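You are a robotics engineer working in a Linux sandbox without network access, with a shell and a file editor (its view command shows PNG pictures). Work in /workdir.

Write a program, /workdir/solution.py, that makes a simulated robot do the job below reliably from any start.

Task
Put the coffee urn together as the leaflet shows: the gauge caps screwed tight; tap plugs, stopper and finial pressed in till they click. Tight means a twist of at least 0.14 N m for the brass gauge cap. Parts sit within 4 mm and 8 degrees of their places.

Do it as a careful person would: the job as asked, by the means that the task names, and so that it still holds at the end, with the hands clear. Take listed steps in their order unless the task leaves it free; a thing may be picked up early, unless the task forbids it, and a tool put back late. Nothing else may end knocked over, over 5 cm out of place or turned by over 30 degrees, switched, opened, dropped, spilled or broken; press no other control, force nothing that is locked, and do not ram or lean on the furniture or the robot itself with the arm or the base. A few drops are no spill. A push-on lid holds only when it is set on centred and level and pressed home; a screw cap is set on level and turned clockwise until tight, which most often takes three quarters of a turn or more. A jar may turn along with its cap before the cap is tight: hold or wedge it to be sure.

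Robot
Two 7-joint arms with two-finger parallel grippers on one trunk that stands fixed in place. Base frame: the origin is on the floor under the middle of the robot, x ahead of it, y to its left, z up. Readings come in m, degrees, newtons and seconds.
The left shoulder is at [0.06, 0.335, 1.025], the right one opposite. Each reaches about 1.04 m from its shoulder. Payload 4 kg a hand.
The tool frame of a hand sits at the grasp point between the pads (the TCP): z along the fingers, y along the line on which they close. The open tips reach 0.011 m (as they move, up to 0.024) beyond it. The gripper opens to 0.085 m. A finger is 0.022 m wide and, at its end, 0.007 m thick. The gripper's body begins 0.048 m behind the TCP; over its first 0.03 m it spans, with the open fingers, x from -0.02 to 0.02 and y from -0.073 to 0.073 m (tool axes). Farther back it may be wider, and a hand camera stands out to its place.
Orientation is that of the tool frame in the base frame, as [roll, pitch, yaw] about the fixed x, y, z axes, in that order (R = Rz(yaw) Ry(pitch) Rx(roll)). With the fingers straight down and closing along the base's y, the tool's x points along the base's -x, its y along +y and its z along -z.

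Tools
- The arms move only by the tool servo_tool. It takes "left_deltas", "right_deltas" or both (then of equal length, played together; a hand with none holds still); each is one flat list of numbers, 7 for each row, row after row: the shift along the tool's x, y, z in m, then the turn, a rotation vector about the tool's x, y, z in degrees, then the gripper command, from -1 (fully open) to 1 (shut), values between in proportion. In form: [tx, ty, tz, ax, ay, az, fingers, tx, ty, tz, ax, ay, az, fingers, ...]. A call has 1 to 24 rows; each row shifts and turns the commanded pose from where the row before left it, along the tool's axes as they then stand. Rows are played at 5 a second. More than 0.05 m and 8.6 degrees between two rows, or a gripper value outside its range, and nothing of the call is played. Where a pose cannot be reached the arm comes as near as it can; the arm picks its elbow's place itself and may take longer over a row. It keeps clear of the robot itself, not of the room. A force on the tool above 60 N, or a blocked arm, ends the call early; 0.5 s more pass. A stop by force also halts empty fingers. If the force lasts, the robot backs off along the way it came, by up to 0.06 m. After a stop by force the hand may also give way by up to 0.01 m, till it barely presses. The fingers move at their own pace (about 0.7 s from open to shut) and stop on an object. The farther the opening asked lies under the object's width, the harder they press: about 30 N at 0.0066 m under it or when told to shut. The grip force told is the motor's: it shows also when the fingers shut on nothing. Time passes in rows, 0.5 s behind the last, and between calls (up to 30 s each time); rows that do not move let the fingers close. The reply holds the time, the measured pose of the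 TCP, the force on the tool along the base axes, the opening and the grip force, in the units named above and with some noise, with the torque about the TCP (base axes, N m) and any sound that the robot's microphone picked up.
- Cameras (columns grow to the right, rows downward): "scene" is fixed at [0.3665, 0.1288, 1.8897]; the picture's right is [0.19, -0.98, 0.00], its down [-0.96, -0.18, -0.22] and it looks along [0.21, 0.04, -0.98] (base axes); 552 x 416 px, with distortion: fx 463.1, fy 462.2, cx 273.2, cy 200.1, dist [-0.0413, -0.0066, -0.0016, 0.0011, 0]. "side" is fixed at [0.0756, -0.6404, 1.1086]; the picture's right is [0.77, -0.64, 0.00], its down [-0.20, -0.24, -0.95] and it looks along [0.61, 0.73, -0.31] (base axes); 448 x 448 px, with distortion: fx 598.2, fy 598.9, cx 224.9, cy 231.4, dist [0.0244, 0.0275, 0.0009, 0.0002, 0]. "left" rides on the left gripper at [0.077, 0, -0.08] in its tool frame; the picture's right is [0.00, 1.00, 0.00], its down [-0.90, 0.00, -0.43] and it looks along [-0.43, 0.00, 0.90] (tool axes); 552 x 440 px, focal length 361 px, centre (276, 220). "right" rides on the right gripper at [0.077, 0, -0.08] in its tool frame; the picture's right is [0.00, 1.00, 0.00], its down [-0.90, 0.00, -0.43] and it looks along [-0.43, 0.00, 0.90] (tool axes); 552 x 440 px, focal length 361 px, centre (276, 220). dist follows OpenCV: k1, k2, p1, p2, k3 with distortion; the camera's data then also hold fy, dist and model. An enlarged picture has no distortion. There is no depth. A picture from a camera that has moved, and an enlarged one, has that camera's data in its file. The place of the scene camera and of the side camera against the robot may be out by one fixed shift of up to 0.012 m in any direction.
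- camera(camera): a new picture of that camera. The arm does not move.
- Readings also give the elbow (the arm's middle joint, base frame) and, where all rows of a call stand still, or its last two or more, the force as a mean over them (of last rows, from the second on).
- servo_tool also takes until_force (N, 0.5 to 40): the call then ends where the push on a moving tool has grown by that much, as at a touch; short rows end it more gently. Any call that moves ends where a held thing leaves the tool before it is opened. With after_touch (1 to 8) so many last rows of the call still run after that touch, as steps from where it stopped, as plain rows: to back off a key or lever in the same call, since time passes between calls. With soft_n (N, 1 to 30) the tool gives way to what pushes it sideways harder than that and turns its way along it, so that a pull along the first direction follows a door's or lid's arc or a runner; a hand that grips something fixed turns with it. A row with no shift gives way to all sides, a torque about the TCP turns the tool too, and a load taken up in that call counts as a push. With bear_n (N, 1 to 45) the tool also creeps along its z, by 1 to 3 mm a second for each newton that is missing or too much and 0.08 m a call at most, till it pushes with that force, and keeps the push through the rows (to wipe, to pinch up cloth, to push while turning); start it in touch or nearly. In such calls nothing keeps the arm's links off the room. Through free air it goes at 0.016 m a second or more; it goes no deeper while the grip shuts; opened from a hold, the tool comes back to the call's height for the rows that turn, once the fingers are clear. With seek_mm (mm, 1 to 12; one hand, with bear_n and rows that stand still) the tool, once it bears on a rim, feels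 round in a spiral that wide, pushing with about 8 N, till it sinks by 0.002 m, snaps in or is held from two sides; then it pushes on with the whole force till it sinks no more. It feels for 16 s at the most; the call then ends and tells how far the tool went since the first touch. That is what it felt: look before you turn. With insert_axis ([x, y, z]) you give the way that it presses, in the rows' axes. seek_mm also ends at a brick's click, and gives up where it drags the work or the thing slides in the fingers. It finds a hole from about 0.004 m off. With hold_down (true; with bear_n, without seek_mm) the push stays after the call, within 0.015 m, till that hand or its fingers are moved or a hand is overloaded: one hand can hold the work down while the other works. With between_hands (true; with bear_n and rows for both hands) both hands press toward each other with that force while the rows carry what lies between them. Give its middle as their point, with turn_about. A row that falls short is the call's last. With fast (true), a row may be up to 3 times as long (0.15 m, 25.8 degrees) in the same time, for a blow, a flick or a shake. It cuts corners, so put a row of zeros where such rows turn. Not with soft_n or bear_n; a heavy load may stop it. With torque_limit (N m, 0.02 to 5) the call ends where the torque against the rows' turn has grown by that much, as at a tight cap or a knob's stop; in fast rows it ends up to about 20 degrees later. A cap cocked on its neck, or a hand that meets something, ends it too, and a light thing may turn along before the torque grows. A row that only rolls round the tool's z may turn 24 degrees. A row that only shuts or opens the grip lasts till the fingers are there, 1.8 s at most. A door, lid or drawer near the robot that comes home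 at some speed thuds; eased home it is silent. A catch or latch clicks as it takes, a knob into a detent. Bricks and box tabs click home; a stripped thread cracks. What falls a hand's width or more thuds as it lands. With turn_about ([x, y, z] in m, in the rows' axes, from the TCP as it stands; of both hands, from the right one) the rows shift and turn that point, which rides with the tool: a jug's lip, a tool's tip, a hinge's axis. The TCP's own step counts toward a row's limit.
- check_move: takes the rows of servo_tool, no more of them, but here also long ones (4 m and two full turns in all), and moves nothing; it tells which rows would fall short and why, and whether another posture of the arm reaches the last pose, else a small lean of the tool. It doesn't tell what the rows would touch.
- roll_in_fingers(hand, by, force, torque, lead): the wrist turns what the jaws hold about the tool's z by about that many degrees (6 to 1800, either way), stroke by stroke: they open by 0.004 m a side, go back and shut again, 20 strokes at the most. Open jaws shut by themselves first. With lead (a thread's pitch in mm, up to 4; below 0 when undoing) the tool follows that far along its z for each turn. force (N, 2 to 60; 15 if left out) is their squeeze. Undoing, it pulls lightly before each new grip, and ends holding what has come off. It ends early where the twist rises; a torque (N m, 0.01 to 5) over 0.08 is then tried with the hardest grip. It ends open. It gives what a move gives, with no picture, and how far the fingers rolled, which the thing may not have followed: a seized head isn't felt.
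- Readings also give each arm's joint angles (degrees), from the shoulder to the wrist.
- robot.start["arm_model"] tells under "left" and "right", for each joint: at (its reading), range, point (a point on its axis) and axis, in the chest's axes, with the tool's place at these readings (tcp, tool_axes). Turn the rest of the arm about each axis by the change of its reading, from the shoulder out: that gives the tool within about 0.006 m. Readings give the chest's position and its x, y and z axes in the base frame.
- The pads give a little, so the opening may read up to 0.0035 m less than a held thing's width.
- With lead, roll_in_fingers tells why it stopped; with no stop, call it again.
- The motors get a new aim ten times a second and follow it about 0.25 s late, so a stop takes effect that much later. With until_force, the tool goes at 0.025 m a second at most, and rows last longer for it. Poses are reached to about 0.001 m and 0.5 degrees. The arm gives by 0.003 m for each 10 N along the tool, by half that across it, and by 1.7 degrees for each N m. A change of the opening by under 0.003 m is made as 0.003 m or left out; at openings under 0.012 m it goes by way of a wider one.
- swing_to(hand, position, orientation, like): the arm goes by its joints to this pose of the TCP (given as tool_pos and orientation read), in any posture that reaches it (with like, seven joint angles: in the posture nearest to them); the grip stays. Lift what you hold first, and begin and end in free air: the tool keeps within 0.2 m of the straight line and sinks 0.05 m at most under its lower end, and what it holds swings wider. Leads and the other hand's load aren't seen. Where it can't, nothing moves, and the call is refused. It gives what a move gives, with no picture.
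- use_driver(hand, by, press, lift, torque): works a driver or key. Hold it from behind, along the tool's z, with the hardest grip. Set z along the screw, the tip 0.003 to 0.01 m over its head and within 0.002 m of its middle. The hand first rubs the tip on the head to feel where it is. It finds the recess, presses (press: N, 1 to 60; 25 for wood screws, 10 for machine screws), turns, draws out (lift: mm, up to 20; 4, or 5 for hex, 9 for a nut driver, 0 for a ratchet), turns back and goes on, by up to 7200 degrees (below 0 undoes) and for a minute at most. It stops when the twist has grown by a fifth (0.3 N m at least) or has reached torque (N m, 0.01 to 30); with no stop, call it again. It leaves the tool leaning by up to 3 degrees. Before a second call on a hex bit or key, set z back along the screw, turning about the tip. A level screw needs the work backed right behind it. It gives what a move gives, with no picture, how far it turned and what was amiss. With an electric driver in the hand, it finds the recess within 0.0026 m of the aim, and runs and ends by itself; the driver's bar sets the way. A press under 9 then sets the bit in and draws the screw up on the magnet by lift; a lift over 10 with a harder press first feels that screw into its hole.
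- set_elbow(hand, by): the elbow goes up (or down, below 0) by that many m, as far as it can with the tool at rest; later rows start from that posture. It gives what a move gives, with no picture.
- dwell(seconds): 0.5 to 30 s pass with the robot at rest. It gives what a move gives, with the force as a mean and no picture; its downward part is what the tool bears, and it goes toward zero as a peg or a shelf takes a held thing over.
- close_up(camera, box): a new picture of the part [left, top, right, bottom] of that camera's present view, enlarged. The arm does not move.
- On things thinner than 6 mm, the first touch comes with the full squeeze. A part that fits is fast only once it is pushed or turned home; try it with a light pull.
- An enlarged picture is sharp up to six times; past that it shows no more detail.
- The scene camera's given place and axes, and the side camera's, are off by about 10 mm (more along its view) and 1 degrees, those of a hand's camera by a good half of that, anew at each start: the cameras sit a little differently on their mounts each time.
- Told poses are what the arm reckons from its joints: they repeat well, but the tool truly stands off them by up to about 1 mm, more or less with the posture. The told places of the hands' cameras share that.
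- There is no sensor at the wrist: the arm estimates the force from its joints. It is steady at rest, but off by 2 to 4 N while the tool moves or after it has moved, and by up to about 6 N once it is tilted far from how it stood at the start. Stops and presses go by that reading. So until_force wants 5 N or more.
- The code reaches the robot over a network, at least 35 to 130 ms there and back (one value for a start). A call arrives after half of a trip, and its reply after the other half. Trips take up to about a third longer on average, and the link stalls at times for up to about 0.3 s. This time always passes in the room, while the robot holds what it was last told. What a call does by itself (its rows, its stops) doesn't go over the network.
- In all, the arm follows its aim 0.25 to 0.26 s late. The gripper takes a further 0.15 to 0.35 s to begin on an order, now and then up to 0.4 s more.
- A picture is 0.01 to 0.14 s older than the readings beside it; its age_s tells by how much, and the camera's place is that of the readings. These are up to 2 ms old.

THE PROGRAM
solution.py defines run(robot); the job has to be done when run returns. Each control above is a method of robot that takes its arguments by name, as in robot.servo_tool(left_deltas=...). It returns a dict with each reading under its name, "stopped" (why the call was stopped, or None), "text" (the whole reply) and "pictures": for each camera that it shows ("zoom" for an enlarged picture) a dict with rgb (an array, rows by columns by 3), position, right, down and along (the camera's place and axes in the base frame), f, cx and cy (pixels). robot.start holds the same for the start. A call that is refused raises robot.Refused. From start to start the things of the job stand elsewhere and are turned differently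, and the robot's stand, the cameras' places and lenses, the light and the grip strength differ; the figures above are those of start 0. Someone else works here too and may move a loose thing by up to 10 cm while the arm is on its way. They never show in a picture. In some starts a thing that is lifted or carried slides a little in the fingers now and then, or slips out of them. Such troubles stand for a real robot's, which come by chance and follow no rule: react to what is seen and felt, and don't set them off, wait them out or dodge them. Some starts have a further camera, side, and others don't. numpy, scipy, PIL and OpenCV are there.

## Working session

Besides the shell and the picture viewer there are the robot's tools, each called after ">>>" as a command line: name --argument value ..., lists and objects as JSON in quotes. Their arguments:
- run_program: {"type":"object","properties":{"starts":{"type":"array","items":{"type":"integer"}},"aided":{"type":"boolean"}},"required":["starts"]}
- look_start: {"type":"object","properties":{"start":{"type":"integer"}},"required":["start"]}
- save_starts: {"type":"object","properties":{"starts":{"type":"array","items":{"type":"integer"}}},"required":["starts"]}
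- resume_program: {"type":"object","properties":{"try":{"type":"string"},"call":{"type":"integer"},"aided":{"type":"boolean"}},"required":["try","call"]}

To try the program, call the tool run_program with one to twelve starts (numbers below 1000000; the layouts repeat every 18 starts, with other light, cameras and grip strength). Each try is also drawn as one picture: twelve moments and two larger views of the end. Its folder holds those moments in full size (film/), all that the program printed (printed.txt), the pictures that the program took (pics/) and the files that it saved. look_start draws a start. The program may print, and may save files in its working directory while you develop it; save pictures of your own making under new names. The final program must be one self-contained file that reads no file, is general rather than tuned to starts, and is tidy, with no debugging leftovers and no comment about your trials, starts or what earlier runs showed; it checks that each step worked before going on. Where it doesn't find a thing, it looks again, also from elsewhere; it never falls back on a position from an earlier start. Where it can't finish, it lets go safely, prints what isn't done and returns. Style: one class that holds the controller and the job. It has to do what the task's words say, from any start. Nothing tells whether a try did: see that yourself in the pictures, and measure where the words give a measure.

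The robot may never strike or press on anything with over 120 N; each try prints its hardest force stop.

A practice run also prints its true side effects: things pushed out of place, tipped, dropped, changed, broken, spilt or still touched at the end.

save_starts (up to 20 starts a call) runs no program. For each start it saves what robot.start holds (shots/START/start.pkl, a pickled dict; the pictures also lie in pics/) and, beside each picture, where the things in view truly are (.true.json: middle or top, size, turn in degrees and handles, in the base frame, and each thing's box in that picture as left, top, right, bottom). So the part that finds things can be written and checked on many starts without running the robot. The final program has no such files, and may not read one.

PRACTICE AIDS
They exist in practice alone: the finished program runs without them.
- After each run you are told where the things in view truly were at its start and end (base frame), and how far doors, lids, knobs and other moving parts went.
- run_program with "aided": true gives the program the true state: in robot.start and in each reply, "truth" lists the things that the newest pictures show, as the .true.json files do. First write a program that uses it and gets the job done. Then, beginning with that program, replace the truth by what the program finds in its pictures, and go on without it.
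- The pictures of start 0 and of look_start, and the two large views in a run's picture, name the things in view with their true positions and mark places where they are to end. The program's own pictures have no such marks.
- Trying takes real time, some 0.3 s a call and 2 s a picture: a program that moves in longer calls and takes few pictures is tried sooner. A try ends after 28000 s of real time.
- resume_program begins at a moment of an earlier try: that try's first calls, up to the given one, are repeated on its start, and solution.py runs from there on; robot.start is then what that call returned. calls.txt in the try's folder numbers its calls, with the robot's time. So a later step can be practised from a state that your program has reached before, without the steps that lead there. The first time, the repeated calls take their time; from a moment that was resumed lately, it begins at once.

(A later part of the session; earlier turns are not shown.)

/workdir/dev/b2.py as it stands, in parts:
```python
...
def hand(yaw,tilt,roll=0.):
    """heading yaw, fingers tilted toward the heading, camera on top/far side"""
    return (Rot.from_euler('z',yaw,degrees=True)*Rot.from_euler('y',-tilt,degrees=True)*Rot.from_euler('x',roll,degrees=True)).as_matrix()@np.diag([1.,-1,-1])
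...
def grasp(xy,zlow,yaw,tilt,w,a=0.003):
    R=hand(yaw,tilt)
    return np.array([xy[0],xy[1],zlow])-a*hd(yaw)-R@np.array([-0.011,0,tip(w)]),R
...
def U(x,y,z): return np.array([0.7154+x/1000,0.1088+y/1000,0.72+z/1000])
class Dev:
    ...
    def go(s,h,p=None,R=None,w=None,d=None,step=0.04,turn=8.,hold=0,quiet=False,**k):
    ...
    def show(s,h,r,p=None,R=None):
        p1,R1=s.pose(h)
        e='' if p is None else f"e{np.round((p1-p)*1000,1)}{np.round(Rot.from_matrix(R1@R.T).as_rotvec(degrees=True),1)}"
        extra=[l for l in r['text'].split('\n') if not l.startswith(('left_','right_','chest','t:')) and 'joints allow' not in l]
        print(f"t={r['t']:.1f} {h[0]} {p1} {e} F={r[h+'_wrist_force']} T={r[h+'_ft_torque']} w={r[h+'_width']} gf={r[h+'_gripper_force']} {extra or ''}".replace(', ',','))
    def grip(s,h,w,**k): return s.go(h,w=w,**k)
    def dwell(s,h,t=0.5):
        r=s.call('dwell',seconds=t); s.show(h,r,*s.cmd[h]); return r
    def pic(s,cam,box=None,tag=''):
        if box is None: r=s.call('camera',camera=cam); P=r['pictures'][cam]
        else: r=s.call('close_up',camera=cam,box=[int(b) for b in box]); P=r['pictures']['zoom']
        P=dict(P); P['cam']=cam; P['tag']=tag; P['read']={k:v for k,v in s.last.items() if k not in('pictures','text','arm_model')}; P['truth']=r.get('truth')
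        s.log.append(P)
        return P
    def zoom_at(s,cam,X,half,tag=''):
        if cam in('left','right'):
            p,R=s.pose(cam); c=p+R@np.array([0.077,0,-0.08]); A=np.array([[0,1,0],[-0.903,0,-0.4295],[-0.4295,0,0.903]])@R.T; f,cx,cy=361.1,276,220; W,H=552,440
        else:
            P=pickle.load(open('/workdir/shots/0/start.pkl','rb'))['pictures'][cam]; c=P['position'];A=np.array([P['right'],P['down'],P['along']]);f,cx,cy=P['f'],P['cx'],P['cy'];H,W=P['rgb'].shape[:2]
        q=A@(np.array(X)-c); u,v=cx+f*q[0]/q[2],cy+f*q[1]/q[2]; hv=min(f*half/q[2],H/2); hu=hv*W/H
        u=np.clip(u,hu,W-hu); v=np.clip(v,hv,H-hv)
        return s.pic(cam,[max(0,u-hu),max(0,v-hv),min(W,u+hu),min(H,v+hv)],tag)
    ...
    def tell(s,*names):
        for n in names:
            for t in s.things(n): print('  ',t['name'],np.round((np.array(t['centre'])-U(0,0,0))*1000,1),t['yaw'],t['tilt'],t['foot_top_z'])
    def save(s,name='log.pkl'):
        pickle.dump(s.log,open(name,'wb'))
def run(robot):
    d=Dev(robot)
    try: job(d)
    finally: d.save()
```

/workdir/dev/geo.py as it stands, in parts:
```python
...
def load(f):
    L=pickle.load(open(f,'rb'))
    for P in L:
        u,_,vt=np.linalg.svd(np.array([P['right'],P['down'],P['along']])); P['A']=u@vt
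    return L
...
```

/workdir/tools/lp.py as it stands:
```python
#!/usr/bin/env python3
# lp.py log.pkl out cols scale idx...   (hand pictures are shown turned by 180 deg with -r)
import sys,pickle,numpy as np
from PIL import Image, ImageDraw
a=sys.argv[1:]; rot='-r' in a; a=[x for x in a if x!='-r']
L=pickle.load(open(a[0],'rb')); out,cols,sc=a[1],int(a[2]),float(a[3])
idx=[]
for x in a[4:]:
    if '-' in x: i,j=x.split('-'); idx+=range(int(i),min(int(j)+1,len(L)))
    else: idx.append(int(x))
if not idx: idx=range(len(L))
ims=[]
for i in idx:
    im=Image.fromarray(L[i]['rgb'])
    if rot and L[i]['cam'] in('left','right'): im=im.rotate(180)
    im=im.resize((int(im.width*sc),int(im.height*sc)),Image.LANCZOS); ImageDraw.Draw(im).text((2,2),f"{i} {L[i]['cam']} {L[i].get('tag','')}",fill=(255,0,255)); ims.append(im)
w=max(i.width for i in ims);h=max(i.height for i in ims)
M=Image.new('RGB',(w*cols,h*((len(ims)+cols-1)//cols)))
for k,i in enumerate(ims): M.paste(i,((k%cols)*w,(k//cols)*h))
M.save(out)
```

View /workdir/v/a.png

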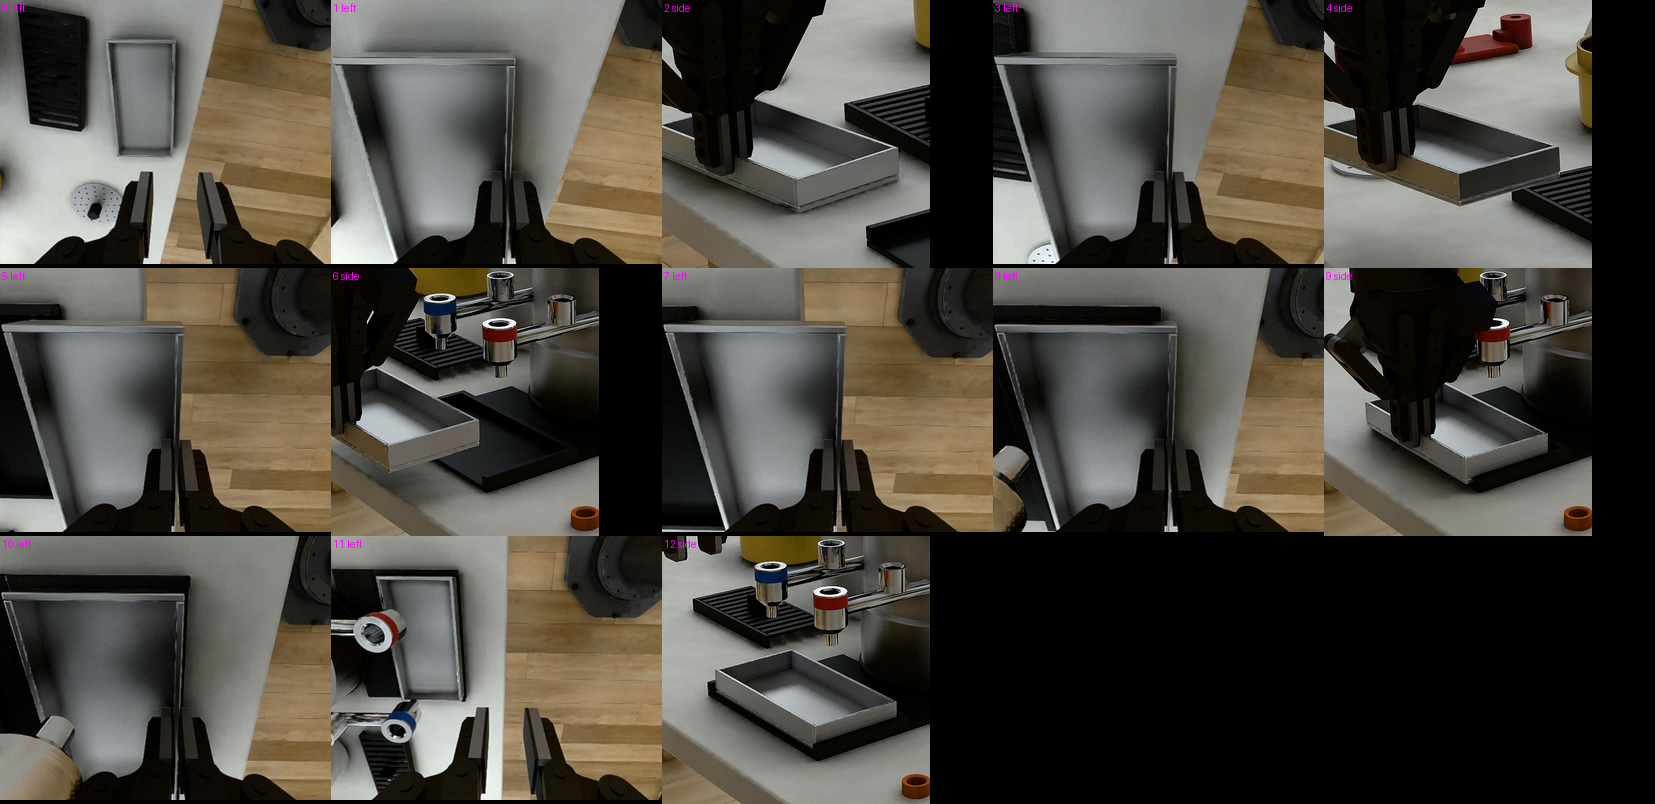

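```bash
cd /workdir; cat > dev/m2.py <<'EOF'
def get(d,name):
    return [t for t in pickle.load(open('/workdir/dev/truth0.pkl','rb')) if name in t['name']]
def grid(d):
    t=get(d,'grid')[0]; yaw=t['yaw']+90; c=np.array(t['centre'])
    p,R=grasp(c,0.72+0.012,yaw,50,0.006,a=0.002)
    d.go('left',d=[0,0.1,0.05])
    d.go('left',p+0.12*Z,R,w=0.03)
    d.pic('left')
    d.go('left',p+0.03*Z); d.go('left',p,step=0.01)
    d.grip('left',0)
    d.pic('left'); d.zoom_at('side',c,0.08)
    d.go('left',d=0.05*Z,step=0.02)
    d.pic('left'); d.tell('grid')
    q,R=grasp(U(-149.4,0.2,0),0.72+0.012+0.007,0,50,0.006,a=0.002)
    d.go('left',d=[-0.15,0,0])
    d.go('left',q+[-0.08,0,0.022],R)
    d.go('left',q+[0,0,0.022],R,until_force=10)
    d.pic('left'); d.tell('grid'); d.zoom_at('side',U(-170,0,30),0.1)
    d.go('left',q+[0,0,-0.01],R,step=0.003,until_force=6); d.dwell('left')
    d.pic('left'); d.tell('grid'); d.zoom_at('side',U(-170,0,30),0.1)
    d.grip('left',0.02)
    d.go('left',d=[-0.03,0,0.025]); d.go('left',d=[-0.05,0,0.1])
    d.pic('left'); d.tell('grid','tray'); d.zoom_at('side',U(-170,0,30),0.1)
    d.go('left',[0.42,0.4,1.0],hand(0,25))
def plug(d,col,y):
    h='right'
    t=get(d,col+' tap')[0]; yaw=t['yaw']+90; c=np.array(t['centre'])
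    p,R=grasp(c,0.72+0.033,yaw,20,0.036,a=0.007)
    d.go(h,p+0.15*Z,R,w=0.05)
    d.pic(h)
    d.go(h,p+0.03*Z); d.go(h,p,step=0.01)
    d.grip(h,0)
    d.pic(h); d.zoom_at('side',c,0.05)
    d.go(h,d=0.03*Z,step=0.01); d.dwell(h)
    d.pic(h); d.zoom_at(h,c+0.03*Z,0.035); d.tell(col); d.zoom_at('side',c+0.03*Z,0.05)
    q,R=grasp(U(-150,y,0),0.72+0.108+0.004,0,20,0.036,a=0.007)
    d.go(h,d=0.14*Z)
    d.go(h,q+[0,0,0.035],R)
    d.go(h,q+[0,0,0.027],R)
    d.pic(h); d.tell(col); d.zoom_at('side',U(-150,y,120),0.05)
    d.go(h,q+[0,0,-0.01],R,step=0.003,until_force=6); d.dwell(h)
    d.pic(h); d.tell(col); d.zoom_at('side',U(-150,y,120),0.05)
    for f in(10,10,10):
        d.go(h,d=[0,0,-0.01],step=0.002,until_force=f); d.dwell(h)
        d.pic(h); d.tell(col)
    d.zoom_at('side',U(-150,y,120),0.05)
    d.grip(h,0.05)
    d.go(h,d=[0,0,0.04]); d.go(h,d=[-0.03,0,0.05])
    d.pic(h); d.tell(col); d.zoom_at('side',U(-150,y,120),0.05)
def job(d):
    grid(d)
    plug(d,'blue',40)
EOF
python3 -c "
import json,pickle
pickle.dump(json.load(open('shots/0/pics/000_scene.true.json'))['things'],open('dev/truth0.pkl','wb'))"
cat dev/b2.py dev/m2.py > solution.py; tail -3 runs/007_start0/calls.txt
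```

```text
42 51.9 s servo_tool
43 52.0 s camera
44 52.1 s close_up
```

>>> resume_program --try "007_start0" --call 44 --aided true

```text
start 0: the program ran to its end; ended at 115 s after 61 calls; force stops 0; side effects: none; picture: runs/008_start0/film.png
truly, at the start (base frame, m): inner coffee pot middle [0.769, 0.288, 0.78], turned -90.0 degrees; brass filter basket middle [0.785, 0.478, 0.75], turned -98.0 degrees; water spreader middle [0.597, 0.505, 0.733], turned -81.0 degrees; domed urn lid middle [0.835, -0.137, 0.765], turned -102.0 degrees; urn drip tray middle [0.545, 0.327, 0.73], turned -81.0 degrees; black drip grid middle [0.65, 0.311, 0.734], turned -90.0 degrees; gauge glass middle [0.648, -0.075, 0.777], turned -95.0 degrees; orange gauge seal middle [0.552, -0.048, 0.724], turned -111.0 degrees; gauge glass middle [0.645, -0.122, 0.777], turned -95.0 degrees; orange gauge seal middle [0.546, -0.117, 0.724], turned -94.0 degrees; brass finial middle [0.718, -0.119, 0.738], turned -112.0 degrees; brass gauge cap middle [0.536, -0.157, 0.734], turned -94.0 degrees; blue tap plug middle [0.641, -0.172, 0.748], turned -95.0 degrees; brass gauge cap middle [0.52, -0.212, 0.734], turned -87.0 degrees; red tap plug middle [0.636, -0.228, 0.748], turned -95.0 degrees; black filler stopper middle [0.549, -0.276, 0.734], turned -121.0 degrees
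truly, at the end (base frame, m): inner coffee pot middle [0.769, 0.288, 0.78], turned -90.0 degrees; brass filter basket middle [0.785, 0.478, 0.75], turned -98.0 degrees; water spreader middle [0.597, 0.505, 0.733], turned -81.0 degrees; domed urn lid middle [0.835, -0.137, 0.765], turned -102.0 degrees; urn drip tray middle [0.566, 0.109, 0.734], turned -90.0 degrees; black drip grid middle [0.566, 0.112, 0.75], turned -89.0 degrees; gauge glass middle [0.648, -0.076, 0.777], turned -95.0 degrees; orange gauge seal middle [0.552, -0.048, 0.724], turned -111.0 degrees; gauge glass middle [0.651, -0.12, 0.777], turned -79.0 degrees; orange gauge seal middle [0.546, -0.117, 0.724], turned -94.0 degrees; brass finial middle [0.718, -0.119, 0.738], turned -112.0 degrees; brass gauge cap middle [0.536, -0.157, 0.734], turned -94.0 degrees; blue tap plug middle [0.641, -0.172, 0.748], turned -95.0 degrees; brass gauge cap middle [0.52, -0.212, 0.734], turned -87.0 degrees; red tap plug middle [0.636, -0.228, 0.748], turned -95.0 degrees; black filler stopper middle [0.549, -0.276, 0.734], turned -121.0 degrees
-0.6,0.9,2.0] T=[-0.03,-0.05,-0.23] w=0.0 gf=22.5 
t=96.9 r [0.5604 0.1484 0.8847] e[-0.4 -0.4  0.3][0.  0.1 0. ] F=[-0.8,1.0,2.1] T=[-0.11,0.03,-0.16] w=0.0 gf=22.5 
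   blue tap plug [ -74.4 -280.8   28. ] -95.0 0 [0.727, 0.769]
t=100.5 r [0.5602 0.1485 0.8544] e[-0.6 -0.3  7. ][ 0.1 -0.1 -0.1] F=[-0.7,0.1,1.8] T=[-0.23,0.09,-0.11] w=0.0 gf=22.5 ["stopped in row 13 (right hand): the force on the tool changed by as much as was asked; the commanded pose now lies on the row's line,as far along as the tool got"]
t=101.6 r [0.5603 0.1486 0.8544] e[0.1 0.1 0. ][0. 0. 0.] F=[-0.6,0.4,1.4] T=[-0.22,0.1,-0.1] w=0.0 gf=22.3 
   blue tap plug [ -74.4 -280.8   28. ] -95.0 0 [0.727, 0.769]
t=103.6 r [0.5602 0.1487 0.8544] e[ 0.   0.2 10. ][ 0.   0.1 -0. ] F=[-0.7,0.2,1.6] T=[-0.12,0.11,-0.1] w=0.0 gf=22.5 ["stopped in row 6 (right hand): the force on the tool changed by as much as was asked; the commanded pose now lies on the row's line,as far along as the tool got"]
t=104.7 r [0.5604 0.1485 0.8544] e[ 0.2 -0.2  0. ][-0.  -0.1  0. ] F=[-0.5,0.1,1.2] T=[-0.09,0.09,-0.1] w=0.0 gf=22.7 
   blue tap plug [ -74.4 -280.8   28. ] -95.0 0 [0.727, 0.769]
t=106.6 r [0.5603 0.1487 0.8544] e[ 0.1  0.  10. ][0. 0. 0.] F=[-0.6,0.0,0.7] T=[-0.08,0.07,-0.08] w=0.0 gf=22.2 ["stopped in row 6 (right hand): the force on the tool changed by as much as was asked; the commanded pose now lies on the row's line,as far along as the tool got"]
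t=107.7 r [0.5604 0.1485 0.8544] e[ 0.1 -0.2  0. ][-0.  -0.1  0. ] F=[-0.6,-0.1,0.6] T=[-0.06,0.07,-0.07] w=0.0 gf=22.0 
   blue tap plug [ -74.4 -280.8   28. ] -95.0 0 [0.727, 0.769]
t=109.6 r [0.5602 0.1486 0.8544] e[-0.1 -0.1 10. ][0. 0. 0.] F=[-1.1,-0.2,1.1] T=[-0.08,0.05,-0.04] w=0.0 gf=22.4 ["stopped in row 6 (right hand): the force on the tool changed by as much as was asked; the commanded pose now lies on the row's line,as far along as the tool got"]
t=110.7 r [0.5603 0.1485 0.8544] e[ 0.1 -0.1  0. ][-0.  -0.1  0. ] F=[-0.6,-0.2,0.9] T=[-0.06,0.08,-0.03] w=0.0 gf=22.5 
   blue tap plug [ -74.4 -280.8   28. ] -95.0 0 [0.727, 0.769]
t=112.4 r [0.5606 0.1486 0.8535] e[ 0.4  0.  -0.9][-0.  -0.1  0. ] F=[-0.8,-0.1,0.6] T=[-0.05,0.05,-0.08] w=0.0496 gf=0.1 
t=113.4 r [0.5599 0.1484 0.8934] e[-0.3 -0.2 -1. ][0. 0. 0.] F=[0.4,0.0,1.3] T=[-0.02,0.12,-0.07] w=0.0496 gf=0.2 
t=114.5 r [0.5301 0.1487 0.9443] e[-0.1  0.1 -0.1][-0.  -0.1  0. ] F=[-0.4,0.8,1.0] T=[-0.22,0.04,-0.05] w=0.0496 gf=0.0 
   blue tap plug [ -74.4 -280.8   28. ] -95.0 0 [0.727, 0.769]
```

```bash
cd /workdir; head -36 runs/008_start0/printed.txt | cut -c1-260; python3 tools/lp.py runs/008_start0/log.pkl v/a.png 5 0.6 0-19
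```

```text
t=54.0 l [0.48   0.2082 0.9359] e[ 0.1 -0.7 -0.5][ 0.1 -0.1 -0.1] F=[-0.4,-0.1,-0.1] T=[-0.17,-0.14,-0.09] w=0.0853 gf=0.0 
t=57.3 l [0.637  0.3105 0.8759] e[ 0.5 -0.5 -0.1][-0.2  0.  -0.2] F=[1.6,0.4,-0.7] T=[-0.17,0.12,-0.14] w=0.0296 gf=0.1 
t=58.6 l [0.6369 0.3107 0.7853] e[ 0.4 -0.3 -0.7][-0.1 -0.1 -0.3] F=[-0.6,2.6,-2.4] T=[-0.37,-0.27,-0.26] w=0.0296 gf=0.0 
t=60.0 l [0.6366 0.3098 0.7556] e[ 0.1 -1.2 -0.4][-0.1  0.  -0.4] F=[1.5,1.4,-2.7] T=[-0.35,-0.22,-0.22] w=0.0296 gf=0.0 
t=61.5 l [0.6362 0.3108 0.7563] e[-0.3 -0.2  0.3][-0.1 -0.   0.2] F=[1.7,1.6,-2.2] T=[-0.38,-0.29,-0.21] w=0.0061 gf=28.7 
t=62.9 l [0.6365 0.3108 0.8059] e[-0.  -0.2 -0.1][-0.1  0.1  0.1] F=[-1.4,0.2,-3.4] T=[0.09,-0.63,-0.2] w=0.0061 gf=28.5 
   black drip grid [-64.4 204.2  64. ] -90.0 0 [0.77, 0.798]
t=64.4 l [0.5338 0.3104 0.8055] e[47.3 -0.6 -0.5][-0.1  0.1  0.2] F=[-0.4,0.9,-2.9] T=[-0.16,-0.28,-0.15] w=0.0061 gf=28.4 ['left hand out of reach,approached as far as the arm can: row 3 (row 3: joint 4 at its end (1 is at the shoulder); short by 0.01 m and 0
t=68.3 l [0.4725 0.1107 0.7845] e[-0.   1.7 -0.5][ 0.1 -0.1 -0.1] F=[2.1,1.8,-3.0] T=[-0.32,-0.1,-0.32] w=0.0061 gf=28.5 
t=72.9 l [0.5517 0.1092 0.7853] e[-0.8  0.2  0.3][ 0.1 -0.1 -0.1] F=[0.9,-0.7,-2.7] T=[-0.07,-0.26,-0.17] w=0.0061 gf=28.7 
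   black drip grid [-149.4    2.2   43. ] -90.0 0 [0.748, 0.777]
t=74.7 l [0.5519 0.1088 0.7785] e[-0.6 -0.2 25.5][ 0.6 -0.2 -0.2] F=[0.8,4.2,-2.0] T=[-0.39,-0.12,-0.59] w=0.0061 gf=28.6 ["stopped in row 5 (left hand): the force on the tool changed by as much as was asked; the commanded pose now lies on the row's line,as fa
t=75.8 l [0.5519 0.1086 0.7789] e[ 0.  -0.2  0.4][-0.4 -0.1  0. ] F=[1.8,2.3,-0.4] T=[-0.37,-0.05,-0.51] w=0.0061 gf=28.5 
   black drip grid [-149.4    1.2   36. ] -90.0 1 [0.741, 0.772]
t=77.3 l [0.5519 0.1092 0.7785] e[0.  0.4 0. ][-0.4 -0.1 -0.1] F=[1.5,1.0,-2.8] T=[-0.18,-0.02,-0.37] w=0.0201 gf=0.1 
t=78.1 l [0.5218 0.1095 0.8039] e[-0.1  0.7  0.4][-0.4 -0.1 -0.1] F=[-0.7,1.0,-3.3] T=[0.02,-0.34,-0.28] w=0.0201 gf=0.1 
t=79.3 l [0.4709 0.1102 0.9036] e[-1.   1.4  0.1][-0.4 -0.2 -0.1] F=[-0.1,1.8,-3.3] T=[-0.13,-0.27,-0.39] w=0.0201 gf=0.0 
   black drip grid [-149.4    3.2   30. ] -89.0 7 [0.728, 0.772]
   urn drip tray [-149.4    0.2   14. ] -90.0 0 [0.724, 0.744]
t=82.0 l [0.4191 0.4022 0.9981] e[-0.9  2.2 -1.9][-0.4 -0.  -0.2] F=[1.4,1.0,-0.7] T=[-0.23,-0.12,-0.35] w=0.0201 gf=0.0 
t=84.0 r [ 0.6367 -0.1715  0.9282] e[ 0.2  0.1 -0.2][0.1 0.2 0.3] F=[-1.3,0.5,1.1] T=[-0.15,-0.14,-0.17] w=0.0503 gf=0.1 
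t=85.5 r [ 0.6355 -0.171   0.8086] e[-1.   0.6  0.2][ 0.2 -0.   0.4] F=[-0.1,1.3,1.9] T=[-0.21,0.06,-0.15] w=0.0503 gf=0.0 
t=87.1 r [ 0.6431 -0.1665  0.801 ] e[ 6.6  5.1 22.6][ 2.8 -1.9  0.1] F=[-0.7,0.9,30.8] T=[1.24,0.1,-0.02] w=0.0524 gf=6.8 
t=88.5 r [ 0.6444 -0.1627  0.8043] e[ 7.9  8.9 25.9][ 2.  -2.2  0.3] F=[1.4,5.2,33.2] T=[0.41,0.02,0.0] w=0.0 gf=22.4 
t=90.2 r [ 0.6359 -0.1716  0.8081] e[-0.6  0.  -0.3][ 0.1 -0.  -0.2] F=[-0.2,0.3,0.6] T=[-0.08,0.01,-0.15] w=0.0 gf=22.7 
t=91.4 r [ 0.6357 -0.1714  0.8084] e[-0.8  0.2 -0. ][ 0.1 -0.  -0.2] F=[0.0,0.5,0.8] T=[-0.11,0.06,-0.17] w=0.0 gf=22.2 
   blue tap plug [ -74.4 -280.8   28. ] -95.0 0 [0.727, 0.769]
t=93.5 r [ 0.6356 -0.1717  0.9492] e[-0.9 -0.1  0.8][ 0.1 -0.1 -0.2] F=[-0.4,0.6,0.5] T=[-0.08,-0.01,-0.16] w=0.0 gf=22.8 
t=96.0 r [0.5595 0.1491 0.8928] e[-1.3  0.3  0.4][-0.1  0.2 -0. ] F=[-0.6,0.9,2.0] T=[-0.03,-0.05,-0.23] w=0.0 gf=22.5 
t=96.9 r [0.5604 0.1484 0.8847] e[-0.4 -0.4  0.3][0.  0.1 0. ] F=[-0.8,1.0,2.1] T=[-0.11,0.03,-0.16] w=0.0 gf=22.5 
   blue tap plug [ -74.4 -280.8   28. ] -95.0 0 [0.727, 0.769]
t=100.5 r [0.5602 0.1485 0.8544] e[-0.6 -0.3  7. ][ 0.1 -0.1 -0.1] F=[-0.7,0.1,1.8] T=[-0.23,0.09,-0.11] w=0.0 gf=22.5 ["stopped in row 13 (right hand): the force on the tool changed by as much as was asked; the commanded pose now lies on the row's line,as far
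t=101.6 r [0.5603 0.1486 0.8544] e[0.1 0.1 0. ][0. 0. 0.] F=[-0.6,0.4,1.4] T=[-0.22,0.1,-0.1] w=0.0 gf=22.3 
   blue tap plug [ -74.4 -280.8   28. ] -95.0 0 [0.727, 0.769]
t=103.6 r [0.5602 0.1487 0.8544] e[ 0.   0.2 10. ][ 0.   0.1 -0. ] F=[-0.7,0.2,1.6] T=[-0.12,0.11,-0.1] w=0.0 gf=22.5 ["stopped in row 6 (right hand): the force on the tool changed by as much as was asked; the commanded pose now lies on the row's line,as far a
t=104.7 r [0.5604 0.1485 0.8544] e[ 0.2 -0.2  0. ][-0.  -0.1  0. ] F=[-0.5,0.1,1.2] T=[-0.09,0.09,-0.1] w=0.0 gf=22.7 
```

View /workdir/v/a.png

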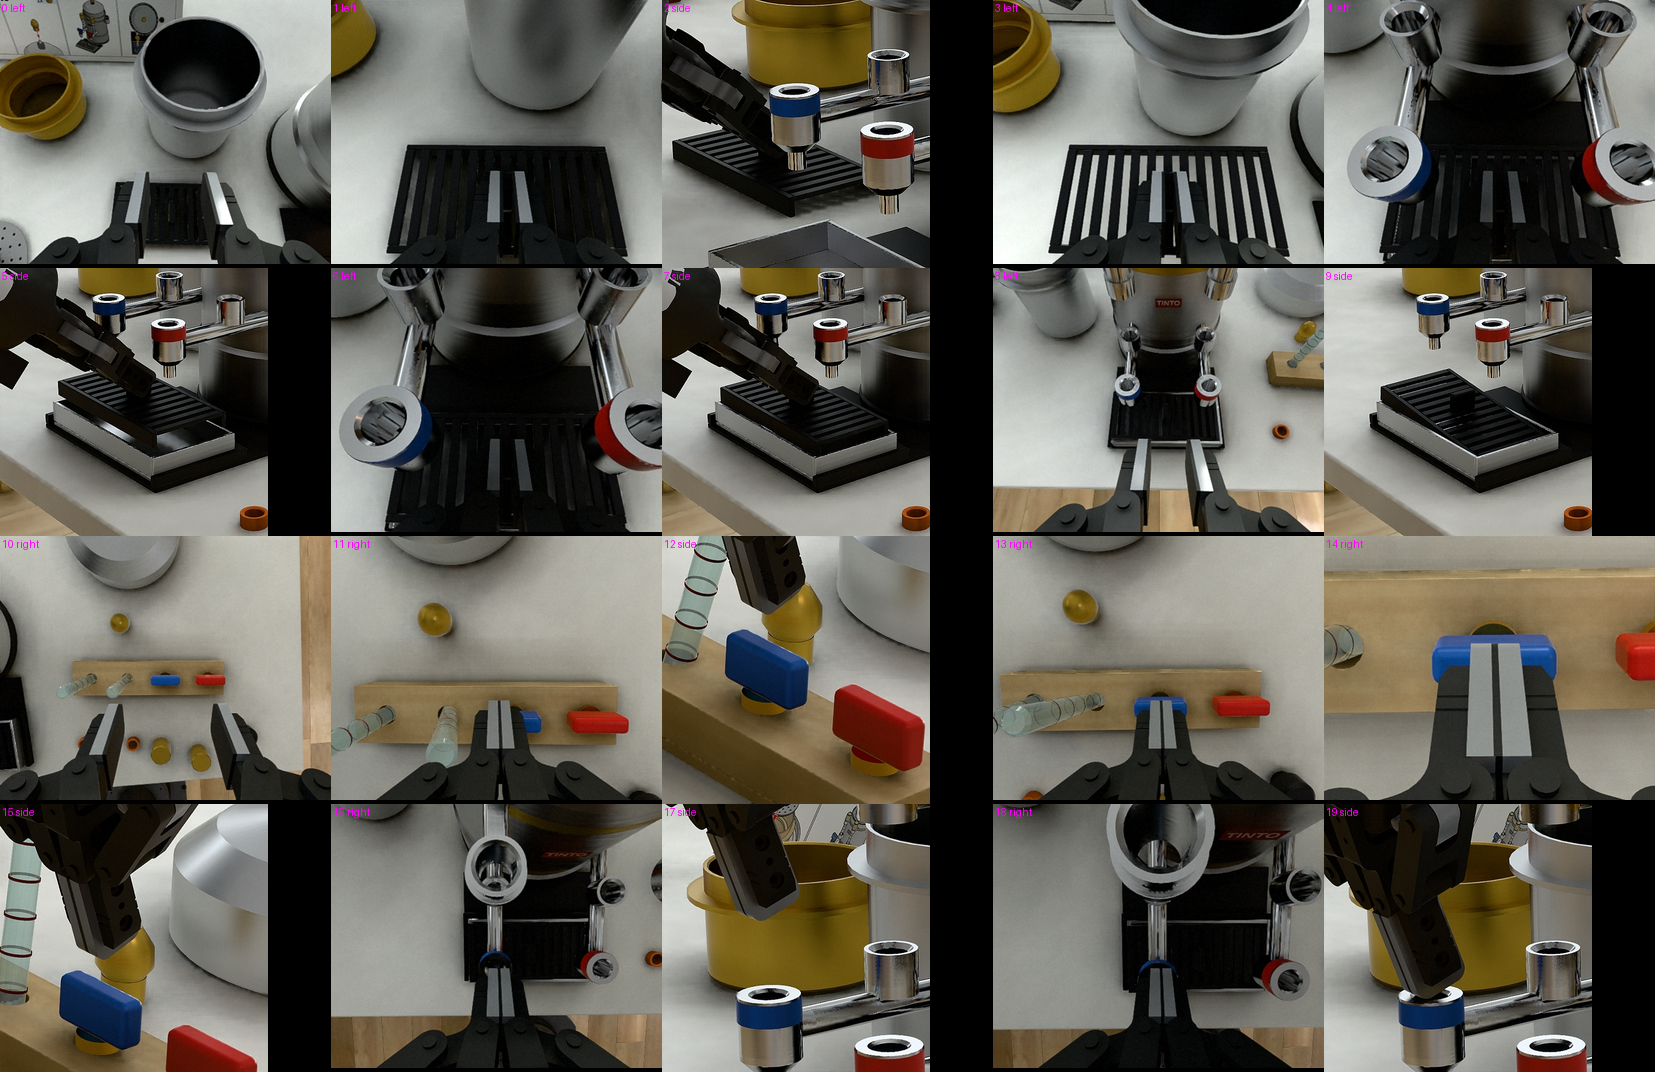

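```bash
cd /workdir; python3 - <<'EOF'
s=open('dev/m2.py').read()
s=s.replace("U(-149.4,0.2,0),0.72+0.012+0.007","U(-149.4,-1.8,0),0.72+0.012+0.007").replace("d.go('left',d=[-0.15,0,0])","d.go('left',d=[-0.09,-0.05,0])")
s=s.replace("yaw,20,0.036,a=0.007","yaw,45,0.036,a=0.003").replace("0,20,0.036,a=0.007","0,45,0.036,a=0.003").replace("d.go(h,p,step=0.01)","d.go(h,p,step=0.01,until_force=8)").replace("d.go(h,p+0.03*Z);","d.go(h,p+0.03*Z,until_force=8);")
s=s.replace("0.72+0.033","0.72+0.031").replace("0.72+0.108+0.004","0.72+0.108+0.006")
open('dev/m2.py','w').write(s)
s=open('dev/b2.py').read()
s=s.replace("""{extra or ''}".replace(', ',',')""","""{[x[:110] if 'stopped in' not in x else x[:20]+x[32:70] for x in extra] or ''}".replace(', ',',')""")
s=s.replace("""    try: job(d)
    finally: d.save()""","""    try: job(d)
    finally: d.save(); print('.'*3000)""")
open('dev/b2.py','w').write(s)
EOF
cat dev/b2.py dev/m2.py > solution.py
```

```text
(no output)
```

>>> resume_program --try "007_start0" --call 44 --aided true

```text
start 0: the program ran to its end; ended at 120 s after 61 calls; force stops 0; side effects: none; picture: runs/009_start0/film.png
truly, at the start (base frame, m): inner coffee pot middle [0.769, 0.288, 0.78], turned -90.0 degrees; brass filter basket middle [0.785, 0.478, 0.75], turned -98.0 degrees; water spreader middle [0.597, 0.505, 0.733], turned -81.0 degrees; domed urn lid middle [0.835, -0.137, 0.765], turned -102.0 degrees; urn drip tray middle [0.545, 0.327, 0.73], turned -81.0 degrees; black drip grid middle [0.65, 0.311, 0.734], turned -90.0 degrees; gauge glass middle [0.648, -0.075, 0.777], turned -95.0 degrees; orange gauge seal middle [0.552, -0.048, 0.724], turned -111.0 degrees; gauge glass middle [0.645, -0.122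, 0.777], turned -95.0 degrees; orange gauge seal middle [0.546, -0.117, 0.724], turned -94.0 degrees; brass finial middle [0.718, -0.119, 0.738], turned -112.0 degrees; brass gauge cap middle [0.536, -0.157, 0.734], turned -94.0 degrees; blue tap plug middle [0.641, -0.172, 0.748], turned -95.0 degrees; brass gauge cap middle [0.52, -0.212, 0.734], turned -87.0 degrees; red tap plug middle [0.636, -0.228, 0.748], turned -95.0 degrees; black filler stopper middle [0.549, -0.276, 0.734], turned -121.0 degrees
truly, at the end (base frame, m): inner coffee pot middle [0.769, 0.288, 0.78], turned -90.0 degrees; brass filter basket middle [0.785, 0.478, 0.75], turned -98.0 degrees; water spreader middle [0.597, 0.505, 0.733], turned -81.0 degrees; domed urn lid middle [0.835, -0.137, 0.765], turned -102.0 degrees; urn drip tray middle [0.566, 0.109, 0.734], turned -90.0 degrees; black drip grid middle [0.567, 0.108, 0.742], turned -90.0 degrees; gauge glass middle [0.648, -0.075, 0.777], turned -95.0 degrees; orange gauge seal middle [0.552, -0.048, 0.724], turned -111.0 degrees; gauge glass middle [0.645, -0.122, 0.777], turned -95.0 degrees; orange gauge seal middle [0.546, -0.117, 0.724], turned -94.0 degrees; brass finial middle [0.718, -0.119, 0.738], turned -112.0 degrees; brass gauge cap middle [0.536, -0.157, 0.734], turned -94.0 degrees; blue tap plug middle [0.567, 0.15, 0.831], turned -90.0 degrees; brass gauge cap middle [0.52, -0.212, 0.734], turned -87.0 degrees; red tap plug middle [0.636, -0.229, 0.748], turned -94.0 degrees; black filler stopper middle [0.549, -0.276, 0.734], turned -121.0 degrees
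................................................................................................................................................................................................................................................................................................................................................................................................................................................................................................................................................................................................................................................................................................................................................................................................................................................................................................................................................................................................................................................................................................................................................................................................................................................................................................................................................................................................................................................................................................................................................................................................................................................................................................................................................................................................................................................................................................................................................................................................................................................................................................................................................................................................................................................................................................................................................................................................................................................................................................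...................................................................................................
```

```bash
cd /workdir; cat > tools/last.sh <<'EOF'
#!/bin/bash
# prints the newest run's text and makes a montage
R=$(ls -d /workdir/runs/* | tail -1); echo $R; grep -v '^\.\.\.\.' $R/printed.txt | cut -c1-300 | tail -n +${1:-1}
python3 /workdir/tools/lp.py $R/log.pkl /workdir/v/a.png ${2:-5} ${3:-0.6} $4
EOF
chmod +x tools/last.sh; tools/last.sh 9 6 0.5
```

```text
/workdir/runs/009_start0
t=66.0 l [0.4723 0.106  0.7844] e[-0.2 -1.  -0.6][ 0.1 -0.1 -0. ] F=[1.5,0.7,-1.1] T=[0.02,0.11,-0.17] w=0.0061 gf=28.4 
t=69.8 l [0.5532 0.1064 0.7842] e[ 0.7 -0.6 -0.8][ 0.1 -0.1 -0. ] F=[0.5,0.5,-2.9] T=[-0.25,-0.24,-0.15] w=0.0061 gf=28.7 
   black drip grid [-147.4   -0.8   42. ] -90.0 0 [0.748, 0.776]
t=71.6 l [0.5526 0.1061 0.7788] e[ 0.1 -0.9 25.8][-0.1 -0.2 -0.1] F=[0.1,0.7,-1.8] T=[-0.01,-0.22,-0.1] w=0.0061 gf=28.5 ['stopped in row 4 (lee force on the tool changed by as much']
t=72.7 l [0.5526 0.1061 0.7791] e[0.  0.  0.3][-0.1  0.  -0.1] F=[0.1,0.8,-1.7] T=[-0.01,-0.22,-0.11] w=0.0061 gf=28.4 
   black drip grid [-148.4   -0.8   37. ] -90.0 0 [0.743, 0.771]
t=74.0 l [0.5526 0.1061 0.7792] e[0.  0.  0.4][-0.1  0.  -0.1] F=[0.5,0.7,-1.3] T=[-0.02,-0.23,-0.1] w=0.0201 gf=0.1 
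t=74.8 l [0.5232 0.1062 0.8045] e[0.6 0.1 0.7][-0.1 -0.  -0.2] F=[1.8,1.7,-2.2] T=[-0.25,-0.25,-0.32] w=0.0201 gf=0.1 
t=76.0 l [0.4725 0.1063 0.9045] e[-0.1  0.2  0.7][-0.  -0.1 -0.1] F=[2.7,1.1,-1.6] T=[-0.18,0.02,-0.25] w=0.0201 gf=0.0 
   black drip grid [-148.4   -0.8   22. ] -90.0 0 [0.728, 0.756]
   urn drip tray [-149.4    0.2   14. ] -90.0 0 [0.724, 0.744]
t=80.6 l [0.4205 0.3996 1.0015] e[ 0.5 -0.4  1.5][-0.2  0.  -0.1] F=[-1.1,0.7,-1.2] T=[-0.23,-0.38,-0.03] w=0.0201 gf=0.0 
t=83.1 r [ 0.6293 -0.1706  0.9247] e[-0.2  0.4 -0.4][-0.1  0.2  0.2] F=[-1.0,2.8,3.0] T=[-0.4,0.24,-0.39] w=0.0503 gf=0.1 
t=88.7 r [ 0.6295 -0.1714  0.805 ] e[-0.  -0.4 -0.1][-0.2  0.2  0.1] F=[-0.1,2.3,2.9] T=[-0.24,0.31,-0.32] w=0.0503 gf=0.0 
t=90.5 r [ 0.6293 -0.1711  0.7746] e[-0.2 -0.1 -0.5][-0.1  0.2  0.1] F=[-0.7,1.7,2.2] T=[-0.16,0.17,-0.29] w=0.0503 gf=0.0 
t=92.3 r [ 0.6292 -0.171   0.7749] e[-0.3 -0.  -0.2][-0.1  0.2  0.1] F=[-0.7,1.7,2.3] T=[-0.16,0.19,-0.28] w=0.036 gf=29.9 
t=93.9 r [ 0.6291 -0.1711  0.8051] e[-0.4 -0.1  0. ][-0.1  0.2  0.1] F=[-1.4,1.9,1.0] T=[-0.34,0.04,-0.25] w=0.036 gf=29.6 
t=95.1 r [ 0.6292 -0.171   0.8048] e[-0.3 -0.  -0.3][-0.1  0.2  0.1] F=[-1.3,1.9,1.2] T=[-0.33,0.06,-0.26] w=0.036 gf=29.6 
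   blue tap plug [ -75.4 -280.8   58. ] -95.0 0 [0.757, 0.799]
t=97.6 r [ 0.6292 -0.1711  0.9437] e[-0.3 -0.1 -1.4][-0.1  0.2  0.2] F=[-1.5,2.7,2.6] T=[-0.32,0.24,-0.36] w=0.036 gf=29.8 
t=100.8 r [0.5547 0.1482 0.8929] e[ 0.8 -0.6 -0.2][0.  0.  0.1] F=[-1.2,1.7,2.3] T=[-0.17,0.24,-0.39] w=0.036 gf=30.0 
t=101.6 r [0.5538 0.1483 0.8846] e[-0.1 -0.5 -0.5][0.  0.  0.1] F=[-0.9,1.7,2.6] T=[-0.21,0.23,-0.19] w=0.036 gf=29.5 
   blue tap plug [-149.4   39.2  138. ] -90.0 0 [0.837, 0.879]
t=103.9 r [0.5549 0.1493 0.8725] e[ 1.   0.5 24.4][ 0.4 -0.   0.3] F=[0.7,4.3,1.9] T=[-0.17,0.1,-0.28] w=0.036 gf=29.8 ['stopped in row 7 (rihe force on the tool changed by as muc']
t=105.0 r [0.5548 0.1493 0.8725] e[-0.1  0.   0. ][ 0.1 -0.1  0.1] F=[2.2,5.2,0.7] T=[-0.15,0.09,-0.29] w=0.036 gf=29.5 
   blue tap plug [-148.4   40.2  126. ] -90.0 0 [0.825, 0.867]
t=107.1 r [0.5551 0.1499 0.8657] e[0.2 0.6 3.2][-0.1 -0.1 -0.3] F=[1.1,3.8,5.2] T=[-0.1,0.03,-0.29] w=0.036 gf=29.6 
t=108.2 r [0.5551 0.1499 0.8656] e[0.2 0.6 3.1][-0.1  0.  -0.3] F=[1.0,3.8,5.2] T=[-0.09,0.03,-0.28] w=0.036 gf=30.1 
   blue tap plug [-148.4   41.2  119. ] -90.0 0 [0.818, 0.86]
t=110.1 r [0.5551 0.1501 0.8624] e[0.2 0.8 9.9][ 0.1 -0.3 -0.4] F=[-1.4,2.1,14.3] T=[-0.17,0.06,-0.25] w=0.036 gf=30.2 
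t=111.2 r [0.5551 0.1501 0.8624] e[0.2 0.8 9.9][ 0.1 -0.3 -0.4] F=[-1.5,2.0,14.3] T=[-0.16,0.04,-0.23] w=0.036 gf=29.6 
   blue tap plug [-148.4   41.2  115. ] -90.0 1 [0.814, 0.857]
t=113.2 r [0.5552 0.1498 0.8577] e[ 0.3  0.5 15.2][-0.  -0.4 -0.5] F=[-3.1,0.4,22.1] T=[-0.25,0.15,-0.26] w=0.036 gf=30.1 ['heard: snap']
t=114.3 r [0.5552 0.1498 0.8577] e[ 0.3  0.5 15.2][-0.  -0.5 -0.5] F=[-3.5,0.4,22.1] T=[-0.25,0.11,-0.26] w=0.036 gf=28.9 
   blue tap plug [-148.4   41.2  111. ] -90.0 0 [0.81, 0.852]
t=117.5 r [0.5552 0.1511 0.8578] e[ 0.3  1.8 15.3][-0.6 -0.1 -0.5] F=[-0.6,2.0,2.3] T=[-0.2,0.2,-0.29] w=0.05 gf=0.0 
t=118.5 r [0.5532 0.149  0.8826] e[-1.7 -0.3  0.1][-0.6  0.  -0.5] F=[-0.2,3.2,2.5] T=[-0.34,0.39,-0.31] w=0.05 gf=0.1 
t=119.7 r [0.524  0.1499 0.9325] e[-0.9  0.6 -0. ][-0.6 -0.1 -0.4] F=[-1.8,1.6,1.9] T=[-0.21,0.15,-0.31] w=0.05 gf=0.0 
   blue tap plug [-148.4   41.2  111. ] -90.0 0 [0.81, 0.852]
```

View /workdir/v/a.png

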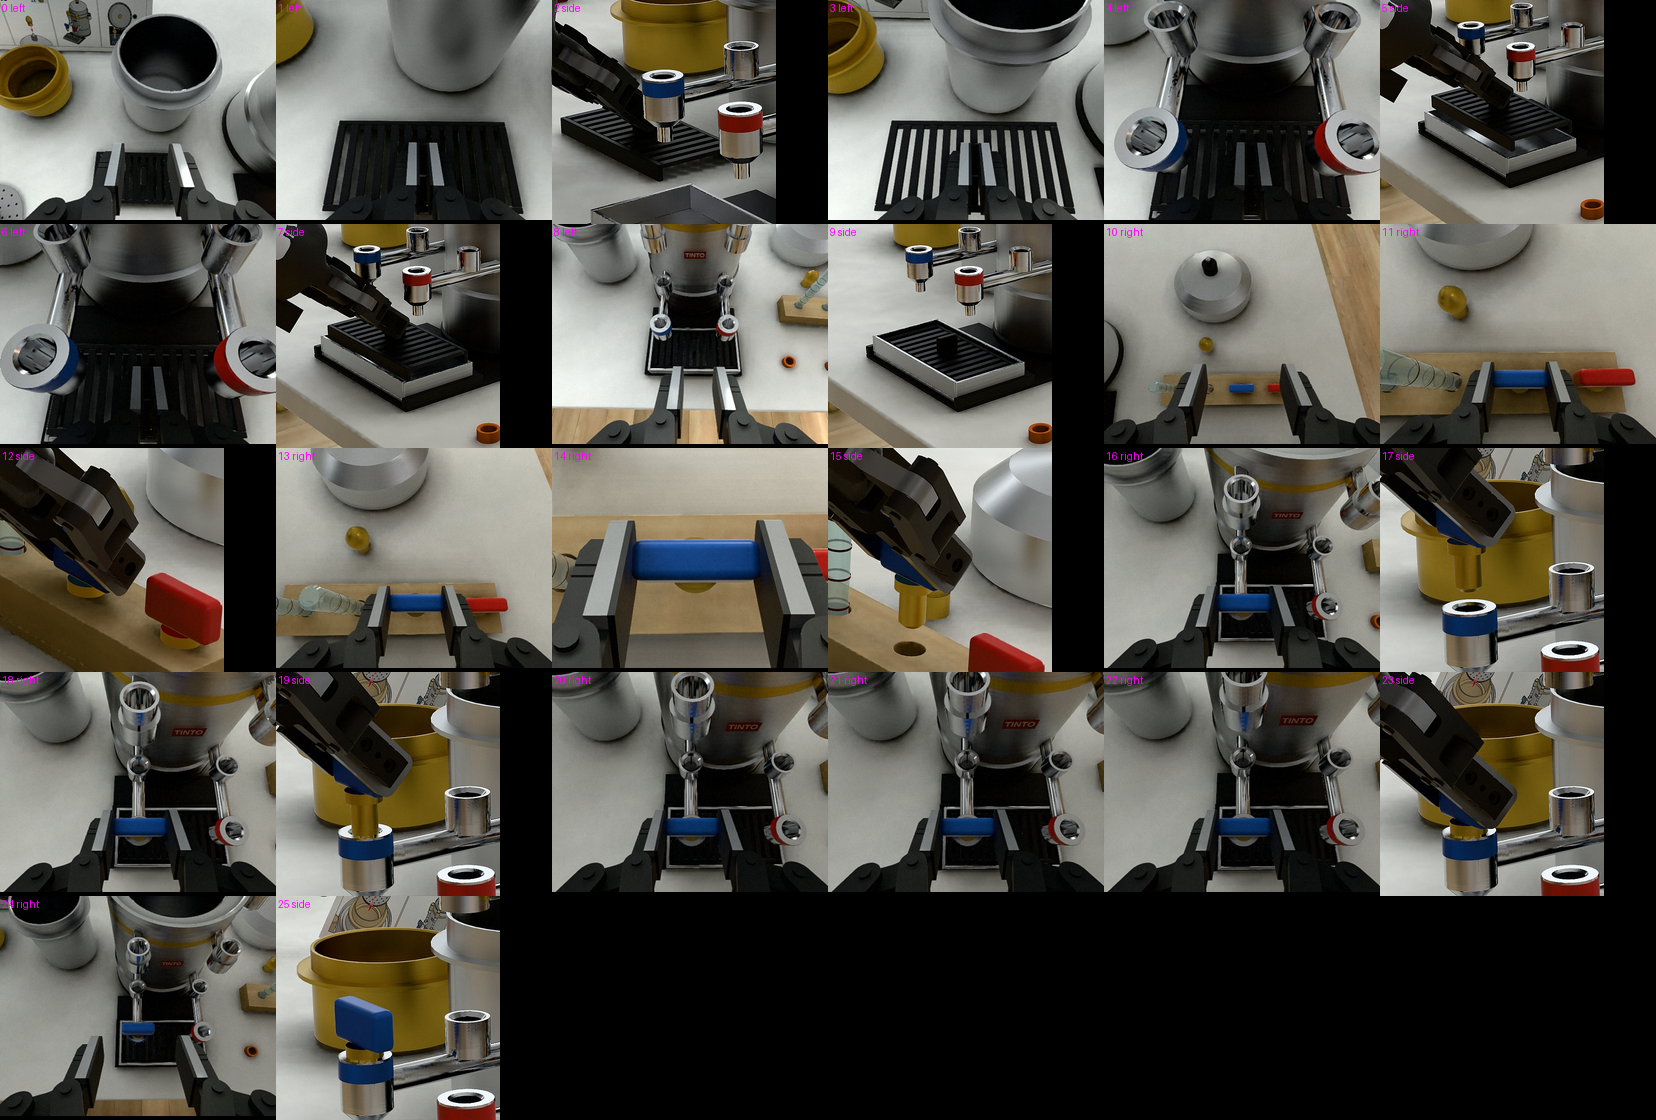

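```bash
cd /workdir; cat > dev/m3.py <<'EOF'
def get(d,name):
    return [t for t in pickle.load(open('/workdir/dev/truth0.pkl','rb')) if name in t['name']]
O=np.array([0.0012,0.001,0])
def pick(d,h,c,zlow,yaw,tilt,w,a,wo,ws=0,lift=0.03,name=''):
    p,R=grasp(c,0.72+zlow,yaw,tilt,w,a=a)
    q=p.copy(); q[2]=0.97
    d.go(h,q,R,w=wo,quiet=True)
    d.go(h,p+0.04*Z,quiet=True); d.pic(h); d.go(h,p,step=0.01,until_force=8)
    d.grip(h,ws)
    d.pic(h); d.zoom_at('side',c,0.06)
    d.go(h,d=lift*Z,step=0.01,until_force=15)
    d.pic(h); d.tell(name)
def job(d):
    h='right'
    t=get(d,'red tap')[0]
    pick(d,h,t['centre'],0.031,t['yaw']+90,45,0.036,0.003,0.043,name='red')
    q,R=grasp(U(-150,-40,0)+O,0.72+0.108+0.006,0,45,0.036,a=0.003)
    d.go(h,d=0.14*Z); d.go(h,q+[0,0,0.035],R); d.go(h,q+[0,0,0.022],R)
    d.go(h,q+[0,0,-0.03],R,step=0.004,until_force=28); d.pic(h); d.tell('red')
    d.grip(h,0.05); d.go(h,d=[-0.02,0,0.04]); d.go(h,d=[-0.02,0,0.08])
    for t,y in zip(get(d,'glass'),(40,-40)):
        pick(d,h,t['centre'],0.099,0,35,0.012,0.0015,0.03,name='glass')
        q,R=grasp(U(-94,y,0)+O,0.72+0.195+0.094,0,35,0.012,a=0.0015)
        d.go(h,d=0.18*Z); d.go(h,q+0.01*Z,R); d.pic(h); d.tell('glass'); d.zoom_at('side',U(-94,y,200),0.08)
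        r=d.go(h,q-0.02*Z,R,step=0.004,until_force=7); d.pic(h); d.tell('glass'); d.zoom_at('side',U(-94,y,200),0.08)
        r=d.go(h,q-0.091*Z,R,step=0.004,until_force=7); d.pic(h); d.tell('glass'); d.zoom_at('side',U(-94,y,170),0.08)
        d.grip(h,0.03); d.go(h,d=[-0.01,0,0.04]); d.pic(h); d.tell('glass'); d.zoom_at('side',U(-94,y,170),0.08)
EOF
cat dev/b2.py dev/m3.py > solution.py; tail -1 runs/009_start0/calls.txt
```

```text
105 120.0 s close_up
```

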